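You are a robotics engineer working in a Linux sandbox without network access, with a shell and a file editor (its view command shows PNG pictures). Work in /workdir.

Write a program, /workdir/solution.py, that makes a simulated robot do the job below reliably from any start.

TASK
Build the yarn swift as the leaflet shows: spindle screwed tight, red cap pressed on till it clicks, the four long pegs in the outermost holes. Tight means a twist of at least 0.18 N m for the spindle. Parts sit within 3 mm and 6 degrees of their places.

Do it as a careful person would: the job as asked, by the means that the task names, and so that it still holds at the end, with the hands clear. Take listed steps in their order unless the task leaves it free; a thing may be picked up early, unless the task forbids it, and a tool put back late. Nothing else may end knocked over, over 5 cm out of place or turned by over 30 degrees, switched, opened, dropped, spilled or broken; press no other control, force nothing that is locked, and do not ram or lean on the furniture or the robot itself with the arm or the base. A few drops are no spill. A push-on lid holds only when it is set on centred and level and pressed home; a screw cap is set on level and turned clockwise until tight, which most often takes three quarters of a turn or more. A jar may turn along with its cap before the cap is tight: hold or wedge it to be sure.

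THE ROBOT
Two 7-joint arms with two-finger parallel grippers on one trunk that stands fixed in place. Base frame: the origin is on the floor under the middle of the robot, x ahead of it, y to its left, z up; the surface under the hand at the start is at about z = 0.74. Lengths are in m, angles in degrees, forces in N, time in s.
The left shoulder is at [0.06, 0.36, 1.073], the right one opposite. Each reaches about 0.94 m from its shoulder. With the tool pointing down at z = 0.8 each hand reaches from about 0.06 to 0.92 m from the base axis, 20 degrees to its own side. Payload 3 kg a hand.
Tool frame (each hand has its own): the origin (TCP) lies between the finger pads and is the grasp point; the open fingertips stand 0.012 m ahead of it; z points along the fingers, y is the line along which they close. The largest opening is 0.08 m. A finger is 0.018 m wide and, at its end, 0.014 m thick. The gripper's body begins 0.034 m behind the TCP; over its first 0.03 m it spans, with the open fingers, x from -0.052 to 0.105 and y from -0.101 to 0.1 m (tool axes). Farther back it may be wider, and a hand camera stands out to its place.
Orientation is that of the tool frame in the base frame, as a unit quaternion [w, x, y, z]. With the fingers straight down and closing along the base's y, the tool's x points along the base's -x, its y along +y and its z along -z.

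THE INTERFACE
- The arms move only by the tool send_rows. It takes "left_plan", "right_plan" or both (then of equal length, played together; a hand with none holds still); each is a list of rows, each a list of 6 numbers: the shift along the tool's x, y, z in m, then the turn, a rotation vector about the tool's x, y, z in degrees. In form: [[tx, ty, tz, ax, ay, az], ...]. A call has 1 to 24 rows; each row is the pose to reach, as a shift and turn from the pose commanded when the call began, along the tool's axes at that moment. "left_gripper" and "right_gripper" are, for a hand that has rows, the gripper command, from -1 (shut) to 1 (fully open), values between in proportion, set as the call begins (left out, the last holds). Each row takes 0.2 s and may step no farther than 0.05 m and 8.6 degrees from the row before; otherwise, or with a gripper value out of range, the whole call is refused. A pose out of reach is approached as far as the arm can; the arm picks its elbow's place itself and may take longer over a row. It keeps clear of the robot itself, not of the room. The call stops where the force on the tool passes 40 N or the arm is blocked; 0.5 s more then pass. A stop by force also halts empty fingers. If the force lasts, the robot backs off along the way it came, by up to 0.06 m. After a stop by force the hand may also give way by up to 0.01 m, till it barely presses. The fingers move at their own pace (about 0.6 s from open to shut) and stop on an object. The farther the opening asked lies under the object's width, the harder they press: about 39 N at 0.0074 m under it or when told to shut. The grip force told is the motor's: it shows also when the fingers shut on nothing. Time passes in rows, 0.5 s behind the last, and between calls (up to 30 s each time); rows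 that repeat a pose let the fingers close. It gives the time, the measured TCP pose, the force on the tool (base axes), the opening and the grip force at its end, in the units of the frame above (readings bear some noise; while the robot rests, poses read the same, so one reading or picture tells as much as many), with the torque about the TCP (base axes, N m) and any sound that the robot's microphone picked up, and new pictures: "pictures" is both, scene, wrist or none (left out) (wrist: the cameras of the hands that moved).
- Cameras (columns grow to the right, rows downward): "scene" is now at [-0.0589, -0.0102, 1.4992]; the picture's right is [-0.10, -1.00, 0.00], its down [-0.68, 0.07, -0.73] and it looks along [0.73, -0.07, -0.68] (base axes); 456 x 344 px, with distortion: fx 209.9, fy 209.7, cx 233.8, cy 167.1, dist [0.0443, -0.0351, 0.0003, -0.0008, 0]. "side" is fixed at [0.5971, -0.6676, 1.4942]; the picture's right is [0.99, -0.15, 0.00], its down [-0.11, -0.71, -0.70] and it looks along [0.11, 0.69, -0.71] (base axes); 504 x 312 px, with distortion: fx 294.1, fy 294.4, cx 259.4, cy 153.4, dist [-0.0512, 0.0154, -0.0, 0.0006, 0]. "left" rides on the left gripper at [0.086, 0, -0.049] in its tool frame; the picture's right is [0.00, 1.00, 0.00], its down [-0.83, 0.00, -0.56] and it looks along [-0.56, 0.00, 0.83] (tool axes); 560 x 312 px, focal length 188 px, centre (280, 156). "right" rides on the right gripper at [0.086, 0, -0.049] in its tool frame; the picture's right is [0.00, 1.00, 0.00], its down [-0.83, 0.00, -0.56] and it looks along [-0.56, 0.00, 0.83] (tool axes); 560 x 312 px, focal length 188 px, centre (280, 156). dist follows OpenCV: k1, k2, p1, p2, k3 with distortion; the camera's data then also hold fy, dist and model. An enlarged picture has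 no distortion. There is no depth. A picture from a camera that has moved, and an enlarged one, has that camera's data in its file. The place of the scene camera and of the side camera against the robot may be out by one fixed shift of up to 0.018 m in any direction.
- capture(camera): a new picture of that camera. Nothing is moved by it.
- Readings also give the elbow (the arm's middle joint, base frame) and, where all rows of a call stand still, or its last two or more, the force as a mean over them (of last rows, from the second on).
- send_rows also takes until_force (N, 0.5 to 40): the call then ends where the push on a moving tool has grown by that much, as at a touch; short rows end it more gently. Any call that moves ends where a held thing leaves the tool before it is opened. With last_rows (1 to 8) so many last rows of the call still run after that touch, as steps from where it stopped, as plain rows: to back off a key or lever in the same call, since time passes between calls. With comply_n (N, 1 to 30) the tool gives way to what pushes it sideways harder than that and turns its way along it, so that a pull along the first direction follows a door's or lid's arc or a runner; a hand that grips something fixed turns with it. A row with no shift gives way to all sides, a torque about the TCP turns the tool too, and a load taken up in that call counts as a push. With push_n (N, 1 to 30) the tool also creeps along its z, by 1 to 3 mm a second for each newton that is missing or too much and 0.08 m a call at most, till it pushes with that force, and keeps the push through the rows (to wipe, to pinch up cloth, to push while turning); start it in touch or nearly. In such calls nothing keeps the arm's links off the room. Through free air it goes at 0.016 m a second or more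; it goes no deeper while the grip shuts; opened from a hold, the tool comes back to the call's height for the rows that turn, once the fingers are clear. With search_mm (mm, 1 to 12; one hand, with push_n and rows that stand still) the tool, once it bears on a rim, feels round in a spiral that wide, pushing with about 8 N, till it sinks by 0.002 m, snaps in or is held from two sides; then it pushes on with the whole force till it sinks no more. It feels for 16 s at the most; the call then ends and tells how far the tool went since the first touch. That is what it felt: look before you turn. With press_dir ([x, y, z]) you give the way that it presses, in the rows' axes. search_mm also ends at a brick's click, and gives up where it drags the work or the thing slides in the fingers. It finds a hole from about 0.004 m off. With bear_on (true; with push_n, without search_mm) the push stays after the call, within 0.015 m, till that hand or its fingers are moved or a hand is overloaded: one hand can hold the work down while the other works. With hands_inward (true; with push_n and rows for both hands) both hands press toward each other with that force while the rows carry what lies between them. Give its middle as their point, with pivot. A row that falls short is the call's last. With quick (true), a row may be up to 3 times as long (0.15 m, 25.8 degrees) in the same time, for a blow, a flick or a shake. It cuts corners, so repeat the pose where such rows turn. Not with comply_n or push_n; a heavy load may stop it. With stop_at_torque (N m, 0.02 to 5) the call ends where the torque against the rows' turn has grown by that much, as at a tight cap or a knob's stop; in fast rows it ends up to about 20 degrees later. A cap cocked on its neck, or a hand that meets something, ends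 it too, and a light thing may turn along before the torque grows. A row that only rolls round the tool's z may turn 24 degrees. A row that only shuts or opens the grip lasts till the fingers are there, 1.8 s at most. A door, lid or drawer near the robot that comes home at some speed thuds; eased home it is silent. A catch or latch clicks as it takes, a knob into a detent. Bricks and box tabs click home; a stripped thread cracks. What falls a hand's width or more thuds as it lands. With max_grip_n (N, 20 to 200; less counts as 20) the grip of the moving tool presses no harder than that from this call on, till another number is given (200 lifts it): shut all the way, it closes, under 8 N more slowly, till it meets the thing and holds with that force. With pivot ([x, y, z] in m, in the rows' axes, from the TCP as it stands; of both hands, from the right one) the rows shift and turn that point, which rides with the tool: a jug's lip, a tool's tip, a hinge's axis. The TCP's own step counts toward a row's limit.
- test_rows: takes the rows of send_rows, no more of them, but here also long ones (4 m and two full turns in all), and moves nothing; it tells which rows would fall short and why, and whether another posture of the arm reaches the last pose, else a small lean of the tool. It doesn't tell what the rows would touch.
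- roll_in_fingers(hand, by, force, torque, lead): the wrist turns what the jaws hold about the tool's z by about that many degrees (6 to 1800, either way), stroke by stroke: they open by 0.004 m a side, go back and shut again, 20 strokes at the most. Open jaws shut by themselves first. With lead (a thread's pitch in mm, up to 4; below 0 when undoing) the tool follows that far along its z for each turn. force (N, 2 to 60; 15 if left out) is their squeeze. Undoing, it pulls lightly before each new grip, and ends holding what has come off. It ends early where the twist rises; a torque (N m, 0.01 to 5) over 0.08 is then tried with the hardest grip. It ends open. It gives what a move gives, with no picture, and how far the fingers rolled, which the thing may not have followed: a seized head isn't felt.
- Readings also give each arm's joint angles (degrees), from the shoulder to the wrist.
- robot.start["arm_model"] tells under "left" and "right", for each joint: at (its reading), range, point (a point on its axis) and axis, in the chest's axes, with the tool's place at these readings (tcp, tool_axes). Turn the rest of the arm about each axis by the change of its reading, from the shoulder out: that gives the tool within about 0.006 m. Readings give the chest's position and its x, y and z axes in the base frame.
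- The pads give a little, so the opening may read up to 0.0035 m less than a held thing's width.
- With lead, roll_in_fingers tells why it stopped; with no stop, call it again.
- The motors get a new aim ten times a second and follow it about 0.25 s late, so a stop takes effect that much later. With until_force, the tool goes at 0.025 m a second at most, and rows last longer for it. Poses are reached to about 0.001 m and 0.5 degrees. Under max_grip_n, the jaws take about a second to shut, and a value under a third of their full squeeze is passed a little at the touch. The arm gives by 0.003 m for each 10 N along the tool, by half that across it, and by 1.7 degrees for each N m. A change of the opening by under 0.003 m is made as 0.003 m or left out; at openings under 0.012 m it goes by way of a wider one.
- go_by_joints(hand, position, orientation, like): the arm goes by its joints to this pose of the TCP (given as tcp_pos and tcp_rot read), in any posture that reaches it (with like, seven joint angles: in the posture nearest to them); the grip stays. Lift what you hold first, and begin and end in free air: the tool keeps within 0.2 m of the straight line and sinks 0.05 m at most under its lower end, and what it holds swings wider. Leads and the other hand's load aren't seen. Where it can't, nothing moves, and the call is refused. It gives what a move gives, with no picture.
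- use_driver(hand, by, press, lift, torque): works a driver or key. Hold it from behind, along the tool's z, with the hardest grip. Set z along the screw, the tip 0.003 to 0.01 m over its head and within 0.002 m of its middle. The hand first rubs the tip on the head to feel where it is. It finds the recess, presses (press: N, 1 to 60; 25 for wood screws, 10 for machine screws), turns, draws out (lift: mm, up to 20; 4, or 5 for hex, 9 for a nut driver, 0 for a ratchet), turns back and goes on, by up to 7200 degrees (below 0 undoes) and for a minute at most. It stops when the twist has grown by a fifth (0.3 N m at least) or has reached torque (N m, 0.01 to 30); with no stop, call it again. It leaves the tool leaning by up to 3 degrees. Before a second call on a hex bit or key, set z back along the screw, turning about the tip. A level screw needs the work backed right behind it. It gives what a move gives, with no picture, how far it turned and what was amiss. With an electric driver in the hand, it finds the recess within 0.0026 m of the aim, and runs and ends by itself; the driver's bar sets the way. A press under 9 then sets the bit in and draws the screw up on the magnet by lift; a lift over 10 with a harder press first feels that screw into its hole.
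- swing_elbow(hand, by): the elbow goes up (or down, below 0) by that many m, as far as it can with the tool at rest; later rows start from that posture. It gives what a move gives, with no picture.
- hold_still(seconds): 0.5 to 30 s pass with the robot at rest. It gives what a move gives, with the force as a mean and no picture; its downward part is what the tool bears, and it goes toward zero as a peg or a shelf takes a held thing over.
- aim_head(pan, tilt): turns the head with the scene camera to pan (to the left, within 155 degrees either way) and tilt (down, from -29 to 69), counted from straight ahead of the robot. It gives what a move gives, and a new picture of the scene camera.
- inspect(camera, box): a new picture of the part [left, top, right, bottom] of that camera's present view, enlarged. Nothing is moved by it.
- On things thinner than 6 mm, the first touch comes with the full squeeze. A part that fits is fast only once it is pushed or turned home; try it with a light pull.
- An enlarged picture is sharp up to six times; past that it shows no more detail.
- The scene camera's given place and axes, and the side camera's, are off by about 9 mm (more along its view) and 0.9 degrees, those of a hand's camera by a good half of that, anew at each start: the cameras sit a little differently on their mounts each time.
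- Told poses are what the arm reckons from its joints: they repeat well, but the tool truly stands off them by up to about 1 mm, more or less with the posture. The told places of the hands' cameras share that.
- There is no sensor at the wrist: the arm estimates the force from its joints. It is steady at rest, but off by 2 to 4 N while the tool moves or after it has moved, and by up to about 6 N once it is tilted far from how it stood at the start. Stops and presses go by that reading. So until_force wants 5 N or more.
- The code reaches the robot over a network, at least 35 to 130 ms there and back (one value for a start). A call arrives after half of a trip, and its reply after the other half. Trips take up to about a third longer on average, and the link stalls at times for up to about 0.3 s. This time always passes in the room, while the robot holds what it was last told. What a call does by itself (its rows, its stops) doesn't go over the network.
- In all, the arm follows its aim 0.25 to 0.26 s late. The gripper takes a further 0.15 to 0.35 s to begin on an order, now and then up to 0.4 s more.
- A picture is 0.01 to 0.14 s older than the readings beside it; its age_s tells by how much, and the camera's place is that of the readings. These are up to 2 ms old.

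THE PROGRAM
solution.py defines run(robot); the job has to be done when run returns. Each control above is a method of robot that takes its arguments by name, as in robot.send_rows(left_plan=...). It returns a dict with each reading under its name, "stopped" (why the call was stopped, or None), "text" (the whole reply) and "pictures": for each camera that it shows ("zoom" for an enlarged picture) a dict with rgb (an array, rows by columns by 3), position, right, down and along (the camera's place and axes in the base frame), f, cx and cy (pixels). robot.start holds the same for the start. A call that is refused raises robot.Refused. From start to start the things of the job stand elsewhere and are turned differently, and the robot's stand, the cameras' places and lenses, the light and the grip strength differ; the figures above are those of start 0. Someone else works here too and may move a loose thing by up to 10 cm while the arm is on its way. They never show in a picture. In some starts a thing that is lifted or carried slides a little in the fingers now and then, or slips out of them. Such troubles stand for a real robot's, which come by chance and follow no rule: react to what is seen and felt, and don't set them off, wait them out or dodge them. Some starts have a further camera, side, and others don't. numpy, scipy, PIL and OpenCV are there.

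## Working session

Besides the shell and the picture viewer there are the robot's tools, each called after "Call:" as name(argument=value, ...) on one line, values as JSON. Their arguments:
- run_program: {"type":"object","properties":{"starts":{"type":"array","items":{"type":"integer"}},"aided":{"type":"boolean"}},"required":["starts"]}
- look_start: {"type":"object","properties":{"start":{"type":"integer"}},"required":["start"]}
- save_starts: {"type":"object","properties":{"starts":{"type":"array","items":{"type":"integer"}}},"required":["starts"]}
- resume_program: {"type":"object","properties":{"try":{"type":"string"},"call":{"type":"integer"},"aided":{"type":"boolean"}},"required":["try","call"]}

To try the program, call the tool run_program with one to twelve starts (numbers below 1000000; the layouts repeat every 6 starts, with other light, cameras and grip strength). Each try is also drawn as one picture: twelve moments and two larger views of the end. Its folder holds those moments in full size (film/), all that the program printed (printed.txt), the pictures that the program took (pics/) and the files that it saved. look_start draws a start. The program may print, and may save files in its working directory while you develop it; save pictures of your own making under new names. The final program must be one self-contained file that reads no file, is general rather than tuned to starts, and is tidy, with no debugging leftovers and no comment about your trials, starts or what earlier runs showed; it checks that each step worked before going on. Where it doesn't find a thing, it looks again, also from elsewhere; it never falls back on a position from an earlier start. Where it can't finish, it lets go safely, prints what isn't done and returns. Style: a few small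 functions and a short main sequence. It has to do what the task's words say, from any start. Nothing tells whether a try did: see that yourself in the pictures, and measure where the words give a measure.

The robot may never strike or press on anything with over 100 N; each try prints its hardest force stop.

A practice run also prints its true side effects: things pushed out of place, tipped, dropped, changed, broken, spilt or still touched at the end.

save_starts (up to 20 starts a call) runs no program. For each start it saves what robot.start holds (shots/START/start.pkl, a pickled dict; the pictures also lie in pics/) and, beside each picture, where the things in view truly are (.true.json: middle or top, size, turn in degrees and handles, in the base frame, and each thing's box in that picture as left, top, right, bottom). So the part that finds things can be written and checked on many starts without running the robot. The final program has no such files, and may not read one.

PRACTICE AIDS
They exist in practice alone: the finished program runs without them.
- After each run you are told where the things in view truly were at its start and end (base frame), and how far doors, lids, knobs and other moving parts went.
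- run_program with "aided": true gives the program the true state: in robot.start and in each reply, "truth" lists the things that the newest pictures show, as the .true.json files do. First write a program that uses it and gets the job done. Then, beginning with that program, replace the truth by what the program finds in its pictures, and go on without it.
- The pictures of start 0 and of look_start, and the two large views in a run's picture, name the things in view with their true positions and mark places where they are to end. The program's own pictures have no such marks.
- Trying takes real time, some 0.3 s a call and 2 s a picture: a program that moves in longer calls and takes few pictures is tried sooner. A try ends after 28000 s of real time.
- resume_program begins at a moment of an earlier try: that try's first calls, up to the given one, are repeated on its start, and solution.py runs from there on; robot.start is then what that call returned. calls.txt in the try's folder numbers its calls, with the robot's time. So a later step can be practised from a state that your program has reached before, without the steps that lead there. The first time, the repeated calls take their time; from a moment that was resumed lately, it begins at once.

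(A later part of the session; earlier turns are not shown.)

```bash
cd /workdir; cat dev/a_head.py dev/b_vision.py
```

```text
"""Builds the yarn swift.

Every part is found and measured by laying its outline on the edges in the hand cameras' pictures.
Each step ends with a check; after a mishap the table is looked over and the step is begun anew.
"""
from contextlib import suppress

import cv2
import numpy as np
from scipy.linalg import eigh
from scipy.ndimage import maximum_filter
from scipy.optimize import least_squares
from scipy.spatial.transform import Rotation

MM = 0.001
TABLE = 0.74
X, Y, Z = np.eye(3)
CAMERA = np.array([0.086, 0, -0.049])
CAMERA_AXES = np.array([[0, -0.8273, -0.5618], [1, 0, 0], [0, -0.5618, 0.8273]])


class Trouble(Exception):
    """A step did not work."""


class Lost(Trouble):
    """A thing is not where it was last seen."""

    def __init__(self, thing, how):
        super().__init__(f"the {thing.name} {how}")
        thing.whole.astray = True


# ---------------------------------------------------------------- geometry

def vec(*a):
    return np.array(a, float)


def norm(v):
    return float(np.linalg.norm(v))


def turn(rotvec):
    return Rotation.from_rotvec(rotvec, degrees=True).as_matrix()


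def rotvec(R):
    return Rotation.from_matrix(R).as_rotvec(degrees=True)


def wrap(angle, period=360):
    return (angle + period / 2) % period - period / 2


def heading(v):
    return float(np.degrees(np.arctan2(v[1], v[0])))


def towards(yaw):
    return turn(Z * yaw)[:, 0]


def tool(side, tilt=0):
    """Fingers down and the camera towards the heading `side`; tilt raises the camera."""
    return turn(Z * (side + 180)) @ turn(Y * (180 + tilt))


class Pose:
    def __init__(self, p, R=np.eye(3)):
        self.p, self.R = np.array(p, float), R

    def __mul__(self, other):
        return Pose(self.p + self.R @ other.p, self.R @ other.R)

    def __call__(self, points):
        return np.asarray(points, float) @ self.R.T + self.p

    def inverse(self):
        return Pose(-self.R.T @ self.p, self.R.T)

    def moved(self, shift, spin=(0, 0, 0)):
        return Pose(self.p + shift, turn(spin) @ self.R)

    def swung(self, spin, pivot):
        return Pose(pivot + turn(spin) @ (self.p - pivot), turn(spin) @ self.R)

    @property
    def yaw(self):
        return heading(self.R[:, 0])

    @property
    def lean(self):
        return float(np.degrees(np.arccos(np.clip(self.R[2, 2], -1, 1))))


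def flat(x, y, z, yaw=0):
    return Pose((x, y, z), turn(Z * yaw))


# ---------------------------------------------------------------- outlines
# An outline is a function of the eye's place. It gives points on the edges
# that can be seen from there, each with its edge's direction, in mm.

def line(a, b, spacing=3):
    a, b = vec(*a), vec(*b)
    n = max(3, round(norm(b - a) / spacing))
    points = a + (np.arange(n)[:, None] + 0.5) / n * (b - a)
    return np.c_[points, np.tile((b - a) / norm(b - a), (n, 1))]


def circle(r, z, x=0, facing=None):
    a = np.linspace(0, 2 * np.pi, round(18 + 2 * r), endpoint=False)
    c, s = np.cos(a), np.sin(a)
    edge = np.c_[x + r * c, r * s, z + 0 * a, -s, c, 0 * a]
    return edge if facing is None else edge[c * facing[0] + s * facing[1] > r]


def flanks(r, z0, z1, eye):
    """The two lines along which an upright cylinder meets its background."""
    d = norm(eye[:2])
    if d < 2 * r:
        return np.zeros((0, 6))
    ends = [r * towards(heading(eye) + s * np.degrees(np.arccos(r / d))) for s in (1, -1)]
    return np.vstack([line(e + z0 * Z, e + z1 * Z, 1.5) for e in ends])


def hidden(points, eye, low, high):
    """Which points lie behind a box."""
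    ray = points - eye + 1e-12
    a, b = (low - eye) / ray, (high - eye) / ray
    enter, leave = np.minimum(a, b).max(-1), np.maximum(a, b).min(-1)
    return (enter < leave) & (enter < 1) & (leave > 0)


def bar(length, width, height, holes=(), notch=0):
    """A bar along x that stands on z = 0; notch is 1 if its lap is cut from above, -1 from below."""
    l, w, n = length / 2, width / 2, width / 2 + 0.3

    def outline(eye):
        edges = [circle(r, height / 2 if notch > 0 and x == 0 else height, x) for x, r in holes]
        for s in (1, -1):
            edges.append(line((s * l, -w, height), (s * l, w, height), 2))
            if s * eye[0] > l:
                edges.append(line((s * l, -w, 0), (s * l, w, 0)))
            if notch > 0:
                edges.append(line((s * n, -w, height), (s * n, w, height), 2))
            for z, cut in [(height, notch > 0)] + [(0, notch < 0)] * int(s * eye[1] > w):
                edges += [line((t * n * cut, s * w, z), (t * l, s * w, z)) for t in (1, -1)]
                if cut:
                    edges.append(line((-n, s * w, height / 2), (n, s * w, height / 2)))
        edges = np.vstack(edges)
        corners = np.sort(vec((n + 0.3, 0.3 - w, 0.3), (l - 0.3, w - 0.3, height - 0.3)) * (np.sign(eye[0]), 1, 1), 0)
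        return edges[~hidden(edges[:, :3], eye, *corners)]
    return outline


def ring(r, height, bore=4.22):
    def outline(eye):
        near, far = (height, 0) if eye[2] > height / 2 else (0, height)
        return np.vstack([circle(r, near), circle(bore, near), circle(r, far, facing=eye), flanks(r, 0, height, eye)])
    return outline


def turned(*profile):
    """A solid of revolution about z, given by (radius, height) from the bottom up."""
    r, z = np.array([(0, profile[0][1]), *profile, (0, profile[-1][1])], float).T
    slopes = np.arctan2(-np.diff(r), np.diff(z))

    def outline(eye):
        edges, away = [], max(norm(eye[:2]), 1e-6)
        for i in range(1, len(slopes)):
            rim = circle(r[i], z[i])
            outward = rim[:, :2] @ eye[:2] / r[i] - r[i]
            a, b = (np.cos(s) * outward + np.sin(s) * (eye[2] - z[i]) > 0 for s in slopes[i - 1:i + 1])
            edges.append(rim[(a != b) | (a & (abs(slopes[i] - slopes[i - 1]) > 0.9))])
            cosine = (r[i] - np.tan(slopes[i]) * (eye[2] - z[i])) / away
            for s in (1, -1) if abs(cosine) < 1 else ():
                out = towards(heading(eye) + s * np.degrees(np.arccos(cosine)))
                edges.append(line(out * r[i] + Z * z[i], out * r[i + 1] + Z * z[i + 1], 2))
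        edges = np.vstack(edges)
        rays = edges[:, None, :3] + np.arange(1, 50)[:, None] / 50 * (eye - edges[:, None, :3]) * 100 / norm(eye)
        inside = np.hypot(rays[..., 0], rays[..., 1]) < np.interp(rays[..., 2], z, r) - 0.2
        return edges[~inside.any(1)]
    return outline


def with_shaft(outline, z0, z1):
    """An outline with the spindle's shaft standing out of it."""
    return lambda eye: np.vstack([outline(eye), flanks(4, z0, z1 - 2.5, eye), circle(4, z1 - 1.5), circle(2.6, z1)])


def collar(eye):
    top = circle(14.55, 34)
    top = top[~hidden(top[:, :3], eye, vec(-3.7, -3.7, 34.1), vec(3.7, 3.7, 79))]
    return np.vstack([top, circle(14.8, 18, facing=eye)])


def spindle_outline(eye):
    if eye[2] > norm(eye) / 2:
        return with_shaft(collar, 34, 79.5)(eye)
    return turned((3, 0), (3.8, 1), (3.8, 18), (14.7, 18), (14.7, 34), (4, 34), (4, 78), (2.7, 79.5))(eye)


def fingers(opening):
    """The sharp edges of both fingertips, in the tool's frame."""
    ends = [((7.85, 12.5, 10.5), (7.85, 1, 10.5)), ((8.72, 9.46, 8), (8.85, 9.42, -5)),
            ((8.8, 14.35, 8), (8.8, 14.43, -5)), ((-8.97, 7.5, -5.36), (-8.97, 1, -5.28)),
            ((8, 8.05, -5.85), (-8, 8.03, -5.81)), ((9, 16.43, -7), (10, 22.9, -18.3)),
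            ((-9, 8.2, -6.1), (-9.15, 9.65, -8.95))]
    one = np.vstack([line(a, b, 0.7) for a, b in ends]) + vec(0, opening / 2 / MM, 0, 0, 0, 0)
    return lambda eye: np.vstack([one, one * vec(1, -1, 1, 1, -1, 1)])


# ---------------------------------------------------------------- pictures

class Picture:
    """A hand camera's picture, with the boxes (pose, low and high corner) that hide things in it."""

    def __init__(self, data, tcp, mount, screens=()):
        self.rgb = data["rgb"].astype(np.float32)
        self.f, self.centre = data["f"], vec(data["cx"], data["cy"]) - 0.5
        self.tcp, self.screens = tcp, list(screens)
        self.camera = tcp * mount
        self.blurred = {}

    def pixels(self, points):
        d = (points - self.camera.p) @ self.camera.R
        return d[..., :2] / np.maximum(d[..., 2:], MM) * self.f + self.centre

    def sample(self, pixels, blur=0.7):
        blur = round(blur, 1)
        if blur not in self.blurred:
            self.blurred[blur] = cv2.GaussianBlur(self.rgb, (0, 0), blur)
        pixels = pixels.astype(np.float32)
        return cv2.remap(self.blurred[blur], pixels[..., 0], pixels[..., 1], cv2.INTER_LINEAR,
                         borderMode=cv2.BORDER_REPLICATE)

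    def shows(self, points):
        u = self.pixels(points)
        seen = np.all((u > 3) & (u < np.array(self.rgb.shape[1::-1]) - 4), axis=-1)
        for pose, low, high in self.screens:
            seen &= ~hidden(pose.inverse()(points), pose.inverse()(self.camera.p), low, high)
        return seen

    def trace(self, outline, pose):
        """The outline's points in view (in the part's frame), their pixels and their normals."""
        edges = outline(pose.inverse()(self.camera.p) / MM)
        edges = edges[self.shows(pose(edges[:, :3] * MM))]
        points = edges[:, :3] * MM
        u = self.pixels(pose(points))
        t = self.pixels(pose(points + edges[:, 3:] * 0.1 * MM)) - u
        t /= np.linalg.norm(t, axis=1, keepdims=True) + 1e-12
        return points, u, np.c_[t[:, 1], -t[:, 0]]

    def edges(self, u, n, reach):
        """For each pixel, the likeliest edge along its normal, and whether there is one."""
        k = np.arange(-reach - 1.5, reach + 1.6, 0.5)
        across = u[:, None] + n[:, None] * k[:, None]
        along = np.c_[n[:, 1], -n[:, 0]][:, None]
        profile = sum(self.sample(across + along * o) for o in (-1, 0, 1)) / 3
        g, k = np.linalg.norm(profile[:, 4:] - profile[:, :-4], axis=2), k[3:-3]
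        peaks = (g[:, 1:-1] >= g[:, 2:]) & (g[:, 1:-1] >= g[:, :-2]) & (g[:, 1:-1] > 7)
        j = np.argmax(peaks * np.sqrt(g[:, 1:-1]) * np.exp(-0.5 * (k / reach) ** 2), axis=1)
        a, b, c = (g[np.arange(len(u)), j + i] for i in range(3))
        offset = k[j] + 0.25 * (a - c) / np.minimum(a - 2 * b + c, -1e-6)
        return u + n * offset[:, None], peaks.any(1)

    def per_mm(self, point):
        return self.f * MM / max((point - self.camera.p) @ self.camera.R[:, 2], 0.03)


def grid(half, step):
    n = int(np.ceil(half / step))
    return np.arange(-n, n + 1) * step


def scan(picture, outline, pose, half, swing=0, axes=(X, Y), pivot=None, count=1):
    """The poses, within half (mm) and swing (degrees) in the axes' plane, whose outlines lie on most edges."""
    points = pose(picture.trace(outline, pose)[0])
    if len(points) < 12:
        return [pose]
    pivot, scale = points.mean(0) if pivot is None else pivot, picture.per_mm(points.mean(0))
    step = max(0.5, half / 14, 1 / scale)
    span, arc = max(1.0, step * scale), np.degrees(step * MM / np.linalg.norm(points - pivot, axis=1).mean())
    shifts = np.dstack(np.meshgrid(grid(half, step), grid(half, step))) @ np.array(axes) * MM
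    poses = [pose.swung(np.cross(*axes) * angle, pivot) for angle in grid(swing, arc)]
    scores = np.zeros((len(poses), *shifts.shape[:2]))
    for score, swung in zip(scores, poses):
        points, _, n = picture.trace(outline, swung)
        if len(points) >= 12:
            u = picture.pixels(swung(points) + shifts.reshape(-1, 1, 3))
            g = picture.sample(u + n * span, span * 0.6) - picture.sample(u - n * span, span * 0.6)
            g = np.linalg.norm(g, axis=2)
            weights = (n @ np.linalg.inv(n.T @ n + len(n) / 20 * np.eye(2)) * n).sum(1)
            score.flat = (g / (g + 25)) @ weights
    peaks = sorted(zip(*np.nonzero(scores == maximum_filter(scores, 3))), key=lambda peak: -scores[peak])
    found = [poses[k].moved(shifts[i, j]) for k, i, j in peaks[:count]]
    if half > 15:
        return [scan(picture, outline, p, 2 * step, min(swing, 2 * arc), axes, pivot)[0] for p in found]
    return found


def match(picture, outline, pose, reach):
    """The outline's points in view, the edges found near them, their normals, and whether each was found."""
    points, u, n = picture.trace(outline, pose)
    found, ok = picture.edges(u, n, reach) if len(points) else (u, np.zeros(0, bool))
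    return points, found, n, ok


def fit(picture, outline, pose, spread, prior=None):
    """Lays the outline on the picture's edges; spread is how far (mm, degrees) the pose may be from the prior.
    Gives the pose and the share of the outline that lies on edges, in the direction where it is least."""
    prior, scale = prior or pose, picture.per_mm(pose.p)
    x = np.r_[(pose.p - prior.p) / MM, rotvec(pose.R @ prior.R.T)]

    def misfit(x):
        return ((picture.pixels(prior.moved(x[:3] * MM, x[3:])(points)) - found) * n).sum(1)

    def errors(x):
        e = misfit(x)[ok]
        return np.r_[np.sign(e) * np.sqrt(np.log1p((e * 4 / least) ** 2)), 2 * x / spread]

    for mm, least in ((1.2, 3), (0.6, 2), (0.3, 1.5), (0.3, 1.5)):
        points, found, n, ok = match(picture, outline, prior.moved(x[:3] * MM, x[3:]), max(least, mm * scale))
        x = least_squares(errors, x, method="lm", max_nfev=120).x
    hits = n[ok & (abs(misfit(x)) < max(1, 0.3 * scale))]
    DBG['old'] = len(hits) / max(30, len(n))  # DEBUG
    share = eigh(hits.T @ hits, n.T @ n + np.eye(2), eigvals_only=True)[0]
    return prior.moved(x[:3] * MM, x[3:]), share * min(1, len(n) / 30)


def best_fit(picture, outline, guesses, spread, prior=None):
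    return max((fit(picture, outline, guess, vec(*spread), prior) for guess in guesses), key=lambda found: found[1])


# ---------------------------------------------------------------- the table from above

CELL = 3 * MM
CELLS = np.stack(np.meshgrid(np.arange(0.42, 1.04, CELL), np.arange(-0.75, 0.75, CELL), indexing="ij"), -1)
# Each colour's log(red / green), log(green / blue) and log brightness, less those of the table.
COLOURS = [("table", (0, 0, 0)), ("table", (0.03, 0.03, -0.5)), ("white", (0.14, 0.07, 0.3)),
           ("pale", (0.24, 0.29, 0.15)), ("pale", (0.32, 0.42, 0.1)), ("dark", (0.45, 0.28, -0.47)),
           ("brass", (0.39, 0.77, -0.41)), ("red", (1.2, 0.13, -0.6)), ("blue", (-0.25, -0.48, -0.4))]


def top_view(pictures, z, colours):
    """For each cell at height z, the share of the pictures that show one of the colours there."""
    points = np.dstack([CELLS, np.full(CELLS.shape[:2], z)])
    votes, views = np.zeros((2,) + CELLS.shape[:2], np.float32)
    wanted = np.array([name in colours for name, _ in COLOURS])
    for picture in pictures:
        seen = picture.shows(points)
        r, g, b = np.log(picture.sample(picture.pixels(points), 0.5) + 5).transpose(2, 0, 1)
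        tint = np.dstack([r - g, g - b, (r + g + b) / 3])
        tint -= np.median(tint[seen & (CELLS[..., 0] > 0.56)], axis=0)
        gaps = [(((tint - c) * vec(1, 1, 0.4)) ** 2).sum(2) for _, c in COLOURS]
        votes += seen & wanted[np.argmin(gaps, axis=0)]
        views += seen
    return votes / np.maximum(views, 1)


def likeness(pictures, points, colour):
    """How strongly the colour shows at the best of these points."""
    rgb = np.vstack([p.sample(p.pixels(points)[None], 0.5)[0][p.shows(points)] for p in pictures])
    return (-np.diff(np.log(rgb + 5)) @ dict(COLOURS)[colour][:2]).max(initial=0)


def stencil(length, width, yaw, is_round):
    """A kernel that gives 1 on a patch of this shape with another colour all round it."""
    k = grid(length / 2 + 0.025, CELL)
    u, v = np.abs(np.tensordot(turn(-Z * yaw)[:2, :2], np.meshgrid(k, k, indexing="ij"), 1))
    out = np.hypot(u, v) - width / 2 if is_round else np.maximum(u - length / 2, v - width / 2)
    inside, band = out < 0, (out > 3 * MM) & (out < 12 * MM)
    return (inside / inside.sum() - band / band.sum()).astype(np.float32)


def patches(view, length, width, is_round, count=4):
    """The likeliest patches of a shape in a top view, as (score, x, y, yaw)."""
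    yaws = [0] if is_round else np.arange(0, 180, np.clip(0.8 / length, 2, 10))
    scores = np.array([cv2.filter2D(view, -1, stencil(length, width, a, is_round)) for a in yaws])
    best, found = scores.max(0), []
    for _ in range(count):
        i, j = np.unravel_index(best.argmax(), best.shape)
        yaw = yaws[scores[:, i, j].argmax()]
        found.append((float(best[i, j]), *CELLS[i, j], yaw))
        near = np.abs((CELLS - CELLS[i, j]) @ turn(Z * yaw)[:2, :2])
        best[(near[..., 0] < length * 0.7) & (near[..., 1] < width)] = -1
    return found
```

```bash
cd /workdir; cat dev/c_kit.py dev/d_hand.py
```

```text
# ---------------------------------------------------------------- the kit

class Thing:
    """A part or a tray. Its origin is the middle of its underside; sizes are given in mm."""

    def __init__(self, name, size, colours, outline, tray=None, slot=None, blocks=None):
        self.name, self.colours, self.outline, self.tray = name, colours, outline, tray
        self.size = vec(*size) * MM
        self.is_round, self.is_slim = size[0] == size[1], size[2] > 4 * size[0]
        self.is_ring = self.is_round and size[2] < size[0] / 2
        self.slot = None if slot is None else Pose(vec(*slot) * MM)
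        self.blocks = np.array(blocks or [(size[0] / 2, size[1] / 2, 0, size[2])]) * MM
        self.hull = np.vstack([self.surface(*block) for block in self.blocks])
        self.play = 2 if self.is_slim and not blocks else 0.2
        self.whole = self
        self.pose = self.seat = None
        self.built = self.astray = False

    def surface(self, l, w, z0, z1):
        if self.is_round:
            rim = circle(l / MM, 0)[::3, :2] * MM
        else:
            rim = np.array([(x, y) for x in np.linspace(-l, l, int(l / 0.005)) for y in (-w, w)])
        return np.array([(x, y, z) for x, y in rim for z in np.linspace(z0, z1, 2 + int((z1 - z0) / 0.025))])

    @property
    def middle(self):
        return self.pose(Z * self.size[2] / 2)

    def gaps(self, points):
        """For each block, how far the points lie beside it and over it."""
        x, y, z = self.pose.inverse()(points).T
        return [(np.hypot(x, y) - l if self.is_round else np.maximum(abs(x) - l, abs(y) - w), z - top)
                for l, w, _, top in self.blocks]

    def distance(self, points):
        """How far the points keep from the thing and from the space under it."""
        return min(np.maximum(beside, over + MM).min() for beside, over in self.gaps(points))

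    def laid(self, point, yaw, lean=0):
        """Its pose when it rests on the table with its middle over the point."""
        R = turn(Z * yaw) @ turn(Y * lean)
        return Pose(point - vec(*R[:2, 2] * self.size[2] / 2, (self.hull @ R[2]).min()), R)

    def levelled(self, pose, point=None, spin=0):
        """The pose set level on the table: where it is, or at another point and turned."""
        point = vec(*pose(Z * self.size[2] / 2)[:2], TABLE) if point is None else point
        return self.laid(point, heading(pose.R[:, 1]) - 90 + spin, 90 * round(pose.lean / 90))

    def rests(self, place):
        """The ways in which it may lie at a place on the table."""
        if not self.is_round:
            return [place]
        if self.is_slim:
            return [place] + [self.laid(place.p, place.yaw + yaw, 90) for yaw in (0, 180)]
        if self.is_ring:
            leaning = [self.laid(place.p, yaw, lean) for lean in (30, 55) for yaw in range(0, 360, 30)]
            return [place] + [self.laid(place.p, yaw, 90) for yaw in range(0, 180, 15)] + leaning
        return [place, self.laid(place.p, 0, 180)] + [self.laid(place.p, yaw, 90) for yaw in range(0, 360, 20)]

    def screens(self, margin):
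        return [(self.pose, vec(-l, -w, z0) - margin, vec(l, w, z1) + margin) for l, w, z0, z1 in self.blocks]


CAP = turned((12, 0), (12, 9.5), (12.9, 15), (11, 21), (5.5, 24))
LONG_PEG = turned((3, 0), (4.5, 1.5), (4.5, 14), (7, 14), (6.95, 100.2), (4, 104.4))
SHORT_PEG = turned((2, 0), (3, 1), (3, 14), (6.5, 14), (6.5, 50.6), (3.7, 54.2))
PEG_HOLES = [(s * r, 4.75) for s in (1, -1) for r in (130, 170, 210)]
ANY = ("white", "pale", "dark", "brass", "red")


class Kit:
    def __init__(self):
        pale = ("pale",)
        self.board = Thing("parts board", (190, 130, 24), ANY, bar(190, 130, 24))
        self.holder = Thing("peg holder", (230, 50, 20), pale, bar(230, 50, 20))
        self.foot = Thing("swift foot", (240, 40, 20), pale, bar(240, 40, 20, [(0, 4.2), (0, 7)], 1))
        self.cross = Thing("cross foot", (240, 40, 20), pale, bar(240, 40, 20, [(0, 4.5)], -1))
        self.dark = Thing("dark arm", (460, 30, 16), ("dark",), bar(460, 30, 16, PEG_HOLES + [(0, 4.2)], 1))
        self.pale = Thing("pale arm", (460, 30, 16), pale,
                          bar(460, 30, 16, PEG_HOLES + [(0, 4.2), (75, 3.4), (-75, 3.4)], -1))
        self.spindle = Thing("spindle", (8, 8, 80), ("white",), spindle_outline, self.board,
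                             (-40, -35, 6), [(4, 4, 0, 80), (15, 15, 18, 34)])
        self.spacer = Thing("spacer ring", (36, 36, 10), ("dark",), ring(18, 10), self.board, (-55, 35, 32))
        self.bearing = Thing("bearing washer", (42, 42, 5), ("white",), ring(21, 5), self.board, (10, 35, 32))
        self.washer = Thing("top washer", (28, 28, 5), ("brass",), ring(14, 5), self.board, (65, 35, 32))
        self.cap = Thing("red cap", (26, 26, 24), ("red",), CAP, self.board, (40, -35, 24))
        self.pegs = [Thing(f"skein peg {i + 1}", (14, 14, 104), pale, LONG_PEG, self.holder, (x, 0, 6.3))
                     for i, x in enumerate((-45, 0, 45, 90))]
        self.blue = Thing("yarn end peg", (13, 13, 54), ("blue",), SHORT_PEG, self.holder, (-90, 0, 6.3))
        self.rotor = [self.dark, self.pale, *self.pegs, self.blue]
        self.things = [self.board, self.holder, self.foot, self.cross, self.dark, self.pale, self.spindle,
                       self.spacer, self.bearing, self.washer, self.cap, *self.pegs, self.blue]


# ---------------------------------------------------------------- hands

REACH = 0.708
WRIST = vec(0, 0, -0.207)


def shell(x0, x1, w, z0, z1):
    """Points on the face and the sides of a box."""
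    xs, ys = np.linspace(x0, x1, 5), np.linspace(-w, w, 2 + w // 5)
    return [(x, y, z) for z in np.linspace(z0, z1, 3) for x in xs for y in ys
            if z == z0 or x in (x0, x1) or abs(y) == w]


BODY = np.array(shell(-24, 24, 103, -33, -110) + shell(-55, -24, 21, -43, -88) + shell(73, 117, 21, -46, -92))


def gripper_hull(opening):
    """Points on the fingers and on the gripper's body, in the tool's frame."""
    w = opening / 2 / MM
    tips = [(x, w + y, z) for x, z in ((-9, -5), (9, -5), (-9, 9), (9, 9), (-6, 12), (6, 12), (0, 12))
            for y in (0, 7, 14.5)]
    shanks = [(x, w + y, z) for x in (-10, 10) for y, z in ((16, -7), (23, -18), (32, -30))]
    half = np.array(tips + shanks)
    return np.vstack([half, half * (1, -1, 1), BODY]) * MM


def sidestep(tries):
    """A spiral of small shifts, to find a hole that was just missed."""
    return towards(137 * tries) * 0.3 * np.sqrt(tries) * MM


class Hand:
    def __init__(self, robot, name, reading, sounds):
        self.robot, self.name, self.reading, self.sounds = robot, name, reading, sounds
        self.sign = 1 if name == "left" else -1
        self.shoulder = vec(0.06, 0.36 * self.sign, 1.073)
        self.mount, self.calibrated = Pose(CAMERA, CAMERA_AXES), False
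        self.load = self.grasp = self.origin = None

    def call(self, control, **arguments):
        reply = getattr(self.robot, control)(**arguments)
        self.reading.update(reply)
        self.sounds += [line for line in reply["text"].splitlines() if line.startswith("heard")]
        if self.load:
            self.load.pose = self.pose * self.grasp
            if "left the tool" in (reply.get("stopped") or ""):
                part, self.load = self.load, None
                raise Lost(part, "slipped out of the fingers")
        return reply

    @property
    def pose(self):
        w, x, y, z = self.reading[self.name + "_tcp_rot"]
        return Pose(self.reading[self.name + "_tcp_pos"], Rotation.from_quat([x, y, z, w]).as_matrix())

    @property
    def force(self):
        return vec(*self.reading[self.name + "_wrist_force"])

    @property
    def opening(self):
        return self.reading[self.name + "_opening"]

    def mid_side(self, pose):
        """The camera's heading with the wrist in the middle of its range."""
        return heading(pose(WRIST) - self.shoulder) + 135 * self.sign

    def side(self, pose):
        """The camera's heading, counted so that the wrist turns through its own range."""
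        middle = self.mid_side(pose)
        return middle + wrap(heading(pose.R[:, 1]) + 90 - middle)

    def stretch(self, pose):
        """How far the wrist lies from the shoulder."""
        arm = (pose(WRIST) - self.shoulder) @ pose.R
        return np.hypot(arm[2], norm(arm[:2]) - 0.088)

    def reaches(self, pose):
        folded = norm(np.cross(pose.p - self.shoulder, pose.R[:, 2])) < 0.34
        return self.stretch(pose) < REACH and not folded and abs(self.side(pose) - self.mid_side(pose)) < 156

    def path(self, start, goal, step=0.04, spin=7):
        """Poses on the straight way; it bends towards the shoulder where it would leave the arm's reach."""
        a, b = self.side(start), self.side(goal)
        first = turn(-Z * a) @ start.R
        rest = rotvec(turn(-Z * b) @ goal.R @ first.T)
        n = int(np.hypot(norm(goal.p - start.p) / step, (abs(b - a) + norm(rest)) / spin)) + 1
        poses = [Pose(start.p + f * (goal.p - start.p), turn(Z * (a + f * (b - a))) @ turn(f * rest) @ first)
                 for f in np.arange(1, n + 1) / n]
        limit = max(REACH, self.stretch(start), self.stretch(goal))
        return [p.moved(towards(heading(self.shoulder - p.p)) * max(0, self.stretch(p) - limit)) for p in poses]

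    def follow(self, poses, width=None, **options):
        if width is not None:
            options[self.name + "_gripper"] = float(np.clip(width / 0.04 - 1, -1, 1))
        for chunk in np.array_split(poses, (len(poses) - 1) // 24 + 1):
            steps = [self.pose.inverse() * pose for pose in chunk]
            options[self.name + "_plan"] = [np.r_[s.p, rotvec(s.R)].tolist() for s in steps]
            reply = self.call("send_rows", **options)
            short = self.pose.inverse() * chunk[-1]
            if "out of reach" in reply["text"] and (norm(short.p) > 2 * MM or norm(rotvec(short.R)) > 1.5):
                reply["stopped"] = reply["stopped"] or "out of reach"
            if reply["stopped"]:
                break
        return reply

    def move(self, *goals, step=0.04, spin=7, **options):
        poses = [self.pose]
        for goal in goals:
            poses += self.path(poses[-1], goal, step, spin) + [goal]
        reply = self.follow(poses[1:], **options)
        if "left the tool" in (reply["stopped"] or ""):
            return self.move(goals[-1], step=step, spin=spin, **options)
        return reply

    def approach(self, goal, within=3 * MM, step=0.005):
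        """Goes gently down to a goal that should be free; gives whether it got there and met nothing."""
        free = self.force[2]
        for _ in range(4):
            self.move(goal, step=step, spin=step * 750, until_force=10)
            meets, short = self.force[2] - free > 7, norm(self.pose.p - goal.p)
            if meets or short < within:
                break
        return not meets and short < 3 * MM

    def rise(self, height, **options):
        return self.move(self.pose.moved(Z * height), **options)

    def jaws(self, width):
        return self.follow([self.pose] * 5, width)

    def relax(self):
        """Gives way until the tool no longer pushes."""
        for _ in range(5):
            if norm(self.force) < 3.5:
                break
            self.move(self.pose.moved(self.force * vec(0.2, 0.2, 0.35) * MM))

    def feel_load(self):
        if not -4 * MM < self.opening - self.load.size[1] < 2 * MM:
            part, self.load = self.load, None
            self.jaws(self.opening + 0.012)
            raise Lost(part, "is not in the fingers")

    def carry(self, *goals, **options):
        """Moves so that the load comes to the goals."""
        return self.move(*(goal * self.grasp.inverse() for goal in goals), **options)

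    def ease(self, seat, edges, stop=0):
        """Feels the load down to `stop` over its seat, in small steps past the edges at these heights;
        where it bears, it tries again a little to the side. Gives whether it got there."""
        self.carry(seat.moved(Z * (edges[0] + 2.5 * MM)), step=2 * MM, until_force=8)
        free, tries = self.force[2], 0
        log = []  # DEBUG
        for _ in range(80):
            height, bears = self.load.pose.p[2] - seat.p[2], self.force[2] - free > 4.5 + 0.3 * tries
            log.append("%.1f:%.0f%s" % (height / MM, self.force[2] - free, "*" * int(bears)))  # DEBUG
            tries += bears
            if height < stop + (3 if bears else 0.8) * MM or tries > 12:
                break
            step = 1.5 if bears else -0.8 if any(abs(height - edge) < 3 * MM for edge in edges) else -2
            shift = Z * max(stop, height + step * MM) + sidestep(tries)
            self.carry(seat.moved(shift, Z * 0.3 * np.sqrt(tries) * (-1) ** tries))
        print("   eased", tries, *log)  # DEBUG
        return height < stop + 3 * MM

    def straighten(self):
        """Brings the elbow back over the shoulder where it has wandered; the hand has to be in free air."""
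        joints = vec(*self.reading[self.name + "_joint angles"])
        if abs(joints[2]) > 25:
            with suppress(self.robot.Refused):
                self.call("go_by_joints", hand=self.name, position=self.reading[self.name + "_tcp_pos"],
                          orientation=self.reading[self.name + "_tcp_rot"], like=list(joints * (0, 0, 0, 1, 0, 1, 1)))

    def press(self, force, spin=0, rows=3, **options):
        """Pushes straight down, and turns clockwise about the vertical meanwhile."""
        poses = [self.pose.moved(0, -Z * spin * (k + 1) / rows) for k in range(rows)]
        return self.follow(poses, push_n=force, press_dir=(-self.pose.R[2]).tolist(), **options)

    def slide(self, goal, force):
        """Moves slowly while it keeps pushing down."""
        return self.move(goal, step=2.5 * MM, spin=3, push_n=force, press_dir=(-self.pose.R[2]).tolist())

    def screens(self):
        """The fingers and the gripper's body, as boxes."""
        w = self.opening / 2
        boxes = [((-0.01, w - 0.5 * MM, -0.008), (0.01, w + 0.016, 0.0125)),
                 ((-0.012, w + 0.006, -0.02), (0.012, w + 0.026, -0.005)),
                 ((-0.016, w + 0.006, -0.06), (0.016, w + 0.05, -0.018)),
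                 ((-0.024, 0, -0.11), (0.024, 0.103, -0.032))]
        return [(self.pose * Pose((0, 0, 0), np.diag([1, s, 1])), vec(*low), vec(*high))
                for low, high in boxes for s in (1, -1)]

    def picture(self, points=None, margin=0.01):
        """A new picture, enlarged so that it holds the points with a margin."""
        box = np.array([0, 0, 560, 312])
        if points is not None:
            d = (self.pose * self.mount).inverse()(np.reshape(points, (-1, 3)))
            d[:, 2] = np.maximum(d[:, 2], 0.03)
            u, pad = d[:, :2] / d[:, 2:] * 188 + (280, 156), margin * 188 / d[:, 2:]
            low, high = np.maximum((u - pad).min(0), 0), np.minimum((u + pad).max(0), (560, 312))
            half = np.clip(((high - low) / (560, 312)).max(), 0.2, 1) * vec(280, 156)
            middle = np.clip((low + high) / 2, half, (560, 312) - half)
            box = np.r_[middle - half, middle + half].round().astype(int)
        if box[2] - box[0] > 500:
            data = self.call("capture", camera=self.name)["pictures"][self.name]
        else:
            data = self.call("inspect", camera=self.name, box=box.tolist())["pictures"]["zoom"]
        return Picture(data, self.pose, self.mount, self.screens())

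    def calibrate(self):
        """Finds how the camera sits on the gripper from where it sees the open fingers."""
        outline = fingers(self.opening)
        tcp, ray = self.pose, self.pose.R @ CAMERA / norm(CAMERA)
        for margin, half in ((0.025, 18), (0.006, 2)):
            picture = self.picture(tcp(outline(None)[:, :3] * MM), margin)
            picture.screens = []
            axes = (tcp.R[:, 1], np.cross(tcp.R[:, 1], ray))
            guesses = [scan(picture, outline, tcp.moved(ray * d * MM), half, 0, axes)[0] for d in grid(half - 2, 2)]
            seen, quality = best_fit(picture, outline, guesses, (30, 30, 30, 1, 1, 1), tcp)
            print("   calibrate %.2f" % quality)  # DEBUG
            if quality < 0.55:
                raise Trouble(f"the {self.name} camera does not see its fingers")
            self.mount = seen.inverse() * picture.camera
        self.calibrated = True
```

```bash
cd /workdir; cat dev/e_bench.py
```

```text
# ---------------------------------------------------------------- the bench

HOVER = 0.075
HIGH = 0.97


def both_ways(pose):
    return [pose, pose * flat(0, 0, 0, 180)]


def nearer_way(pose, like):
    return min(both_ways(pose), key=lambda way: abs(wrap(way.yaw - like.yaw)))


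def any_way(pose):
    return [flat(*pose.p, yaw) for yaw in range(0, 360, 10)]


def dropped(part, pose, under):
    """The pose moved down or up until the part just bears on the table or on one of the things."""
    points = pose(part.hull)
    room = [over[beside < 0].min(initial=1) for thing in under for beside, over in thing.gaps(points)]
    return pose.moved(-Z * min(room + [points[:, 2].min() - TABLE]))


def bar_grips(offsets, tilts):
    """Grips across a bar, as the tool's pose in the bar's frame; the bar's middle lies on the camera's side."""
    return [Pose(-towards(side) * offset * MM + Z * 0.016, tool(side, tilt))
            for offset in offsets for tilt in tilts for side in (0, 180)]


def round_grips(part, height, tilts, depths=(0,)):
    """Grips on an upright round part, those with the camera on its far side first."""
    away = heading(part.pose.p - vec(0.06, np.sign(part.pose.p[1]) * 0.36, 0)) - part.pose.yaw
    axes = [tool(away + side, tilt) for tilt in tilts for side in sorted(range(-90, 91, 10), key=abs)]
    return [Pose((Z * height - R[:, 2] * depth) * MM, R) for depth in depths for R in axes]


def fallen_grips(part, shares, tilts, sides=(180,)):
    """Grips at these shares of the length of a round part that fell over; at side 180 the camera faces its foot."""
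    axes = [turn(-Y * 90 * round(part.pose.lean / 90)) @ tool(side, tilt) for tilt in tilts for side in sides]
    return [Pose(Z * share * part.size[2] - R[:, 2] * depth * MM, R)
            for R in axes for share in shares for depth in (2, 5, 7.5, 10.5)]


def loose_grips(part):
    """Any grip by which a part can be moved about on the table."""
    if not part.is_round:
        grips = bar_grips((35, 60, -35, 80, -60, 95, -80, 108, -100), (0, 10, 20, 30, -10, 40))
        return [grip for grip in grips if part.distance((part.pose * grip)(BODY * MM)) > 3 * MM]
    if part.pose.lean > 45:
        return fallen_grips(part, (0.6, 0.75, 0.9), (0, 20, 40), (180, 0))
    return round_grips(part, part.size[2] / 2 / MM, (0,), (0, 11))


class Bench(Kit):
    """Both hands, and where everything was last seen."""

    def __init__(self, robot):
        super().__init__()
        reading, self.sounds = dict(robot.start), []
        self.hands = [Hand(robot, name, reading, self.sounds) for name in ("right", "left")]
        self.edge = None
        self.helper = None
        self.surveys = 0

    # ------------------------------------------------------------ moving

    def clearance(self, points, skip=()):
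        """How far the points keep from everything; parts in trays count as larger, since a touch upsets them."""
        others = [t for t in self.things if t.pose and t not in skip]
        return min([t.distance(points) - 5 * MM * bool(t.tray) for t in others], default=1)

    def admits(self, hand, tcp, part, margin=2 * MM, shut=False):
        """Whether the hand can hold the part at this pose without touching anything else."""
        if not hand.reaches(tcp.moved((tcp.p - hand.shoulder) * margin)):
            return False
        points = tcp(gripper_hull(0 if shut else part.size[1] + 0.012))
        return points[:, 2].min() > TABLE + MM and self.clearance(points, [part]) > margin

    def travel(self, hand, goal, width=None):
        """Goes to the goal at the lowest height at which the way is clear, even if a round load slides down."""
        points = gripper_hull(max(hand.opening, width or 0))
        if hand.load:
            sag = Z * 0.02 * (hand.load.is_round and hand.load.pose.lean < 30)
            points = np.vstack([points, hand.grasp(hand.load.hull), hand.grasp(hand.load.hull - sag)])
        elif hand.pose.p[2] > HIGH:
            hand.straighten()
        start, lowest = hand.pose, min(max(hand.pose.p[2], goal.p[2]), 0.92)
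        for z in np.arange(lowest, lowest + 0.25, 0.012):
            up, over = (pose.moved(Z * max(0, z - pose.p[2])) for pose in (start, goal))
            swept = np.vstack([pose(points) for pose in hand.path(up, over, 0.02, 5)])
            if self.clearance(swept, [hand.load]) > 0.009 and swept[:, 2].min() > TABLE + 2 * MM:
                break
        stopped = hand.move(up, over, step=0.025 if hand.load else 0.04, width=width)["stopped"]
        if stopped or z > goal.p[2] and not hand.approach(goal):
            raise Trouble(f"the {hand.name} hand was stopped on its way")

    def retire(self, hand):
        rest = Pose((0.52, 0.5 * hand.sign, 0.98), tool(45 * hand.sign, 0))
        if norm(hand.pose.p - rest.p) > 0.01 and hand is not self.helper:
            self.travel(hand, rest)

    def nearest(self, point):
        return min(self.hands, key=lambda hand: norm(hand.shoulder - point))

    def other(self, hand):
        return next(other for other in self.hands if other is not hand)

    def make_way(self, hand):
        self.retire(self.other(hand))

    def points_near(self, point):
        """Points on the table, the nearest first."""
        points = [vec(self.edge + x, y, TABLE) for x in np.arange(0.05, 0.3, 0.04) for y in grid(0.56, 0.04)]
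        return sorted(points, key=lambda p: norm(p - point))

    # ------------------------------------------------------------ looking

    def overlook(self, hand):
        """Takes the hand high over the table, to another place each time."""
        x, y = ((0.57, 0.22), (0.6, 0.36), (0.53, 0.28))[self.surveys % 3]
        if not self.surveys:
            hand.rise(max(0.0, 1.0 - hand.pose.p[2]))
        self.travel(hand, Pose((x, y * hand.sign, 1.04), tool(0, 38)), None if hand.load else 0.08)

    def survey(self):
        """Looks over the whole table and notes where the trays and the loose bars lie."""
        for hand in sorted(self.hands, key=lambda hand: hand.sign * hand.pose.p[1]):
            self.overlook(hand)
        self.surveys += 1
        for hand in self.hands:
            if not hand.calibrated:
                hand.calibrate()
        pictures = [hand.picture() for hand in self.hands]
        floor = top_view(pictures, TABLE, ("table", "white"))[:, 80:-80].mean(1) < 0.3
        self.edge = self.edge or CELLS[np.flatnonzero(floor[:70]).max(initial=0), 0, 0]
        found = [t for t in self.things if t.built]
        for kind in ([self.board], [self.dark], [self.pale], [self.holder, self.foot, self.cross]):
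            sought = [t for t in kind if not t.built and not self.holding(t)]
            places = [flat(*t.pose.p[:2], TABLE, t.pose.yaw) for t in sought if t.pose]
            places += self.spots(pictures, kind[0], 0.015, found, len(kind) + 1)
            if self.board in kind:
                places += [place * flat(0, 0, 0, 90) for place in places]
            for pose, quality, thing in self.identify(sought, places):
                if quality > 0.6 and thing not in found and all(norm(pose.p - t.pose.p) > 0.025 for t in found):
                    thing.pose, thing.astray = nearer_way(thing.levelled(pose), thing.pose or pose), False
                    found.append(thing)
        for tray, mark in ((self.holder, self.blue), (self.board, self.cap)):
            if tray.pose and not mark.pose:
                tray.pose = max(both_ways(tray.pose),
                                key=lambda way: likeness(pictures, (way * mark.slot)(mark.hull), mark.colours[0]))
        for thing in self.things:
            if thing.tray and thing.tray.pose and not (thing.astray or self.holding(thing)):
                thing.pose = thing.tray.pose * thing.slot
        missing = [t.name for t in self.things if not t.pose]
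        if missing:
            raise Trouble("not found: " + ", ".join(missing))

    def spots(self, pictures, thing, height, taken=(), count=1, lying=False):
        """Where patches of the thing's colour and shape show, apart from the things that are taken."""
        view = top_view(pictures, TABLE + height, thing.colours) * (CELLS[..., 0] > self.edge)
        width = 2 * thing.blocks[:, 1].max()
        for other in taken:
            cells = np.abs((CELLS - other.pose.p[:2]) @ other.pose.R[:2, :2])
            view[np.all(cells < other.size[:2] / 2 + 8 * MM, axis=2)] = 0
        shape = (thing.size[2], 0.014, False) if lying else (max(thing.size[0], width), width, thing.is_round)
        found = patches(view.astype(np.float32), *shape, count)
        return [flat(x, y, TABLE, yaw) for score, x, y, yaw in found if score > 0.3]

    def identify(self, things, places):
        """How well each thing fits about at each place on the table, as (pose, quality, thing), the best first."""
        fits = []
        for place in places:
            sure = [pose for pose, quality, _ in fits if quality > 0.88]
            if len(sure) < len(things) and all(norm(place.p - pose.p) > 0.02 for pose in sure):
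                hand = min(self.hands, key=lambda hand: norm(hand.pose.p - place.p))
                picture = hand.picture(place(things[0].hull), 0.03)
                for thing in things:
                    guesses = scan(picture, thing.outline, place, 40, 6, count=3)
                    fits.append((*best_fit(picture, thing.outline, guesses, (20, 20, 3, 0.5, 0.5, 9)), thing))
                pose, quality, thing = max(fits[-len(things):], key=lambda f: f[1])  # DEBUG
                log_fit(picture, thing.outline, pose, quality, thing.name, ["%.2f" % f[1] for f in fits[-len(things):]], prior=place)  # DEBUG
        return sorted(fits, key=lambda found: -found[1])

    def settle(self, part, pose):
        """Where the part would come to rest on whatever lies under this pose."""
        middle = Z * part.size[2] / 2
        under = [t for t in self.things if t is not part and t.distance(pose(part.hull)) < 0.03]
        if part.is_slim if pose.lean < 45 else part.is_ring:
            return dropped(part, pose, under)
        along = heading(pose.R[:, 2] if pose.lean > 45 else pose.R[:, 0])
        rolls, pitches = [0] if pose.lean > 45 else grid(18, 6), grid(24, 1)
        spins = [roll * towards(along) + pitch * towards(along + 90) for roll in rolls for pitch in pitches]
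        return min((dropped(part, pose.swung(s, pose(middle)), under) for s in spins), key=lambda p: p(middle)[2])

    def steadied(self, part, pose, within):
        """A loose part's measured pose, set down on what lies under it if it nearly rests there."""
        level = self.settle(part, part.levelled(pose))
        leaning = dropped(part, pose, [thing for thing in self.things if thing is not part])
        for rest, limit in () if part.built else ((level, within), (leaning, 6 * MM)):
            if np.abs(rest(part.hull) - pose(part.hull)).max() < limit:
                return rest
        return pose

    def whereabouts(self, thing, picture):
        """The poses that a thing gone astray may have, in groups that one close look covers."""
        if thing.built:
            height = thing.pose.p[2] - TABLE
            spots = self.spots([picture], thing, height + thing.size[2], (), 3)
            return [[thing.pose]] + [[spot.moved(Z * height)] for spot in spots]
        taken = [t for t in self.things if (t.is_round or t.colours == thing.colours)
                 and t is not thing and not t.built and not t.astray]
        spots = [flat(*thing.middle[:2], TABLE, thing.pose.yaw)]
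        for lying in {False, thing.is_slim}:
            spots += self.spots([picture], thing, 0.02, taken, 4, lying)
        spots.sort(key=lambda spot: norm(spot.p - thing.middle))
        known = [[pose] for pose in (thing.tray and thing.tray.pose * thing.slot, thing.seat) if pose]
        return known + [thing.rests(spot) for spot in spots]

    def examine(self, hand, thing, poses):
        """The best fit near these poses, or on top of what lies there, and its quality."""
        def add(poses, lean):
            for pose in poses:
                guesses = scan(picture, thing.outline, pose, 22, 8, count=2)
                pose, quality = best_fit(picture, thing.outline, guesses, (9, 9, min(lean, 2), lean, lean, 3))
                fits.append((pose, quality * credible(pose)))
            fits.sort(key=lambda found: -found[1])

        def credible(pose):
            """Neither a ring seen edge on, which fits any straight edge, nor a fallen part inside another."""
            eye = pose.inverse()(picture.camera.p)
            if thing.is_ring and abs(eye[2]) < 0.13 * norm(eye):
                return False
            return pose.lean < 20 or all(t.distance(pose(thing.hull)) > -5 * MM for t in solids)

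        solids = [t for t in self.things if t is not thing and not t.is_round and t.pose.p[2] < TABLE + 5 * MM]
        picture, fits = self.view(hand, thing, 30, np.vstack([pose(thing.hull) for pose in poses])), []
        add(poses, 0.3 if thing.built else 2)
        if not thing.built:
            pairs = [(pose, self.settle(thing, pose)) for pose in (thing.levelled(fits[0][0]), *poses[:3])]
            pairs += [(pose, dropped(thing, pose, solids)) for pose in poses[3:]]
            add([rest for pose, rest in pairs if norm(rest.p - pose.p) > 2 * MM], 2)
        if len(poses) > 3:
            add([way for pose, _ in fits[:3] for way in (pose, dropped(thing, pose, solids))], 12)
        log_fit(picture, thing.outline, *fits[0], thing.name, "find", prior=poses[0])  # DEBUG
        return fits[0]

    def search(self, hand, thing):
        """Fits for a thing gone astray, as seen from above and then from two more places."""
        last = thing.middle
        for x, y in ((-0.1, 0), (-0.04, 0.12), (-0.14, -0.08)):
            above = (np.clip(last[0] + x, 0.5, 0.72), np.clip(last[1] + y * hand.sign, -0.55, 0.55), 1.0)
            self.travel(hand, Pose(above, tool(0, 38)), None if hand.load else 0.08)
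            for poses in self.whereabouts(thing, hand.picture()):
                yield self.examine(hand, thing, poses)

    def find(self, thing):
        """Looks for a thing that fell or was knocked, until a fit is convincing."""
        hand, slot = self.nearest(thing.middle), thing.tray and thing.tray.pose * thing.slot
        self.make_way(hand)
        pose, quality = None, 0.52
        for found in self.search(hand, thing):
            pose, quality = found if found[1] > quality else (pose, quality)
            if quality > 0.66:
                break
        if not pose:
            thing.pose = slot or thing.pose
        elif slot and norm(pose.p - slot.p) < 0.011 and pose.lean < 9:
            self.place(thing, flat(*pose.p[:2], slot.p[2]))
        else:
            thing.tray = None
            self.place(thing, self.steadied(thing, pose if thing.is_round else nearer_way(pose, thing.pose), 6 * MM))

    def view(self, hand, thing, margin, points=None):
        """A picture of the thing, with all that may hide it."""
        if points is None:
            points = thing.pose(thing.hull[np.abs(thing.hull[:, 0]) < 0.125])
        picture = hand.picture(points, (margin + 4) * MM)
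        for other in self.things:
            if other.pose and other not in (thing, thing.whole):
                picture.screens += other.screens(MM if other is hand.load else -2 * MM)
        return picture

    def sight(self, hand, thing, half, swing=0, spread=None, points=None, outline=None):
        """Measures a thing that stands within half (mm) and swing (degrees) of where it was last seen."""
        outline, upright = outline or thing.outline, thing.pose.lean < 3
        play = thing.play if upright else 0.2
        askew = abs(wrap(thing.pose.lean, 90)) > 3
        spread = spread or ((9, 9, 2, 3, 3, 3) if askew else (9, 9, 0.5, play, play, 3))
        swing = 0 if thing.is_round and upright else swing or half / 3
        picture = self.view(hand, thing, half, points)
        guesses = scan(picture, outline, thing.pose, half, swing, pivot=thing.pose.p if thing.built else None)
        pose, quality = best_fit(picture, outline, guesses, spread)
        log_fit(picture, outline, pose, quality, thing.name, prior=thing.pose)  # DEBUG
        if quality < (0.38 if norm(pose.p - thing.pose.p) < 3 * MM else 0.52):
            raise Lost(thing, "is not seen where it should be")
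        self.place(thing, self.steadied(thing, pose, 2 * MM) if thing.is_round and not thing.tray else pose)

    def place(self, thing, pose):
        """Notes a thing's pose; if it is part of the swift, the other parts go with it."""
        hub, was, whole = self.foot.pose.p, thing.pose, thing.whole
        shift, spin = (pose.p - was.p) * (1, 1, 0), wrap(pose.yaw - was.yaw) * (not thing.is_round)
        if norm((was.p - hub)[:2]) > 0.05:
            shift, spin = 0, wrap(heading(pose.p - hub) - heading(was.p - hub))
        group = self.rotor if whole in self.rotor else [self.foot, self.cross]
        for other in self.things if whole.built else ():
            angle = Z * spin * (other in group)
            other.seat = other.seat and other.seat.swung(angle, hub).moved(shift)
            other.pose = other.pose.swung(angle, hub).moved(shift) if other.built else other.pose
        thing.pose = pose

    def seated(self, part):
        """Whether the part was last seen in its seat; if so it counts as built from now on."""
        seen, seat = part.pose, part.seat
        if seat and not self.holding(part) and not part.built:
            if norm(seen.p - seat.p) < 9 * MM and seen.p[2] - seat.p[2] < 3 * MM and seen.lean < 5:
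                part.pose, part.tray, part.built = seat, None, True
                self.place(part, flat(*seen.p[:2], seat.p[2], seen.yaw))
        return part.built

    # ------------------------------------------------------------ handling

    def holding(self, part):
        return next((hand for hand in self.hands if hand.load is part), None)

    def choose(self, part, pose, grips, goals, margin=2 * MM, shut=False):
        """The first grip, and its hand, that serves with the part at the pose and at one of its goals, if any."""
        hands = sorted(set(self.hands) - {self.helper}, key=lambda hand: norm(hand.shoulder - pose.p))
        for grip in grips:
            for hand in hands:
                ends = (self.admits(hand, goal * grip, part, shut=shut) for goal in goals)
                if self.admits(hand, pose * grip, part, margin, shut) and (not goals or any(ends)):
                    return hand, grip
        return None, None

    def close_on(self, hand, part, grip):
        goal = part.pose * grip
        if not (hand.approach(goal.moved(Z * 0.03)) and hand.approach(goal, 0.7 * MM)):
            hand.rise(0.03, step=0.01)
            raise Lost(part, "cannot be reached: the hand meets something")
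        hand.jaws(0)

    def pick(self, part, grips, goals):
        """Finds the part and closes a hand on it."""
        if self.holding(part):
            return self.holding(part)
        for half in (14, 4):
            hand, grip = self.choose(part, part.pose, grips, goals)
            if not hand:
                raise Trouble(f"no way to grip the {part.name}")
            hover = (part.pose * grip).moved(Z * HOVER)
            if half < 14 and norm(hover.p - hand.pose.p) < 0.02 and norm(rotvec(hover.R @ hand.pose.R.T)) < 12:
                break
            self.make_way(hand)
            self.travel(hand, hover, part.size[1] + 0.012)
            self.sight(hand, part, half)
        self.close_on(hand, part, grip)
        hand.load, hand.grasp, hand.origin = part, hand.pose.inverse() * part.pose, part.pose
        hand.grasp.p[1] -= hand.grasp(grip.p)[1]
        hand.feel_load()
        return hand

    def check_load(self, hand):
        """Measures anew how the load sits in the fingers; it may have slid or swung between them."""
        def measure(picture, pose, half, swing):
            guesses = scan(picture, part.outline, pose, half, swing, hand.pose.R.T[[0, 2]], hand.pose.p, 1 + half // 5)
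            return best_fit(picture, part.outline, guesses, [3] * 6)

        hand.feel_load()
        part = hand.load
        picture = self.view(hand, part, 2)
        pose, quality = measure(picture, part.pose, 2, 0)
        log_fit(picture, part.outline, pose, quality, "held " + part.name, prior=part.pose)  # DEBUG
        if quality < 0.8:
            picture = self.view(hand, part, 30)
            for half, swing in ((10, 10), (24, 2), (40, 24)):
                other = measure(picture, part.pose, half, swing)
                if other[1] > quality + 0.1:
                    pose, quality = other
                    log_fit(picture, part.outline, pose, quality, "held " + part.name, "wide", prior=part.pose)  # DEBUG
        if quality < 0.4:
            raise Trouble(f"the {part.name} is not seen in the fingers")
        hand.grasp, part.pose = hand.pose.inverse() * pose, pose

    def release(self, hand):
        part, hand.load = hand.load, None
        hand.relax()
        hand.jaws(part.size[1] + 0.012)
        hand.rise(HOVER, step=0.02)

    def set_down(self, hand):
        """Lowers the load, if there is one, until it meets something, and lets go."""
        if hand.load:
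            hand.move(hand.pose.moved(Z * (TABLE - hand.pose.p[2])), step=0.005, until_force=8)
            self.release(hand)

    def put_back(self, hand):
        """Returns the load, if there is one, to where it was taken."""
        if hand.load:
            hand.load.astray = True
            self.make_way(hand)
            self.travel(hand, hand.origin.moved(Z * 0.04) * hand.grasp.inverse())
            with suppress(Trouble):
                self.check_load(hand)
        if hand.load:
            hand.ease(hand.origin, (0.018, 0.012))
            self.release(hand)
```

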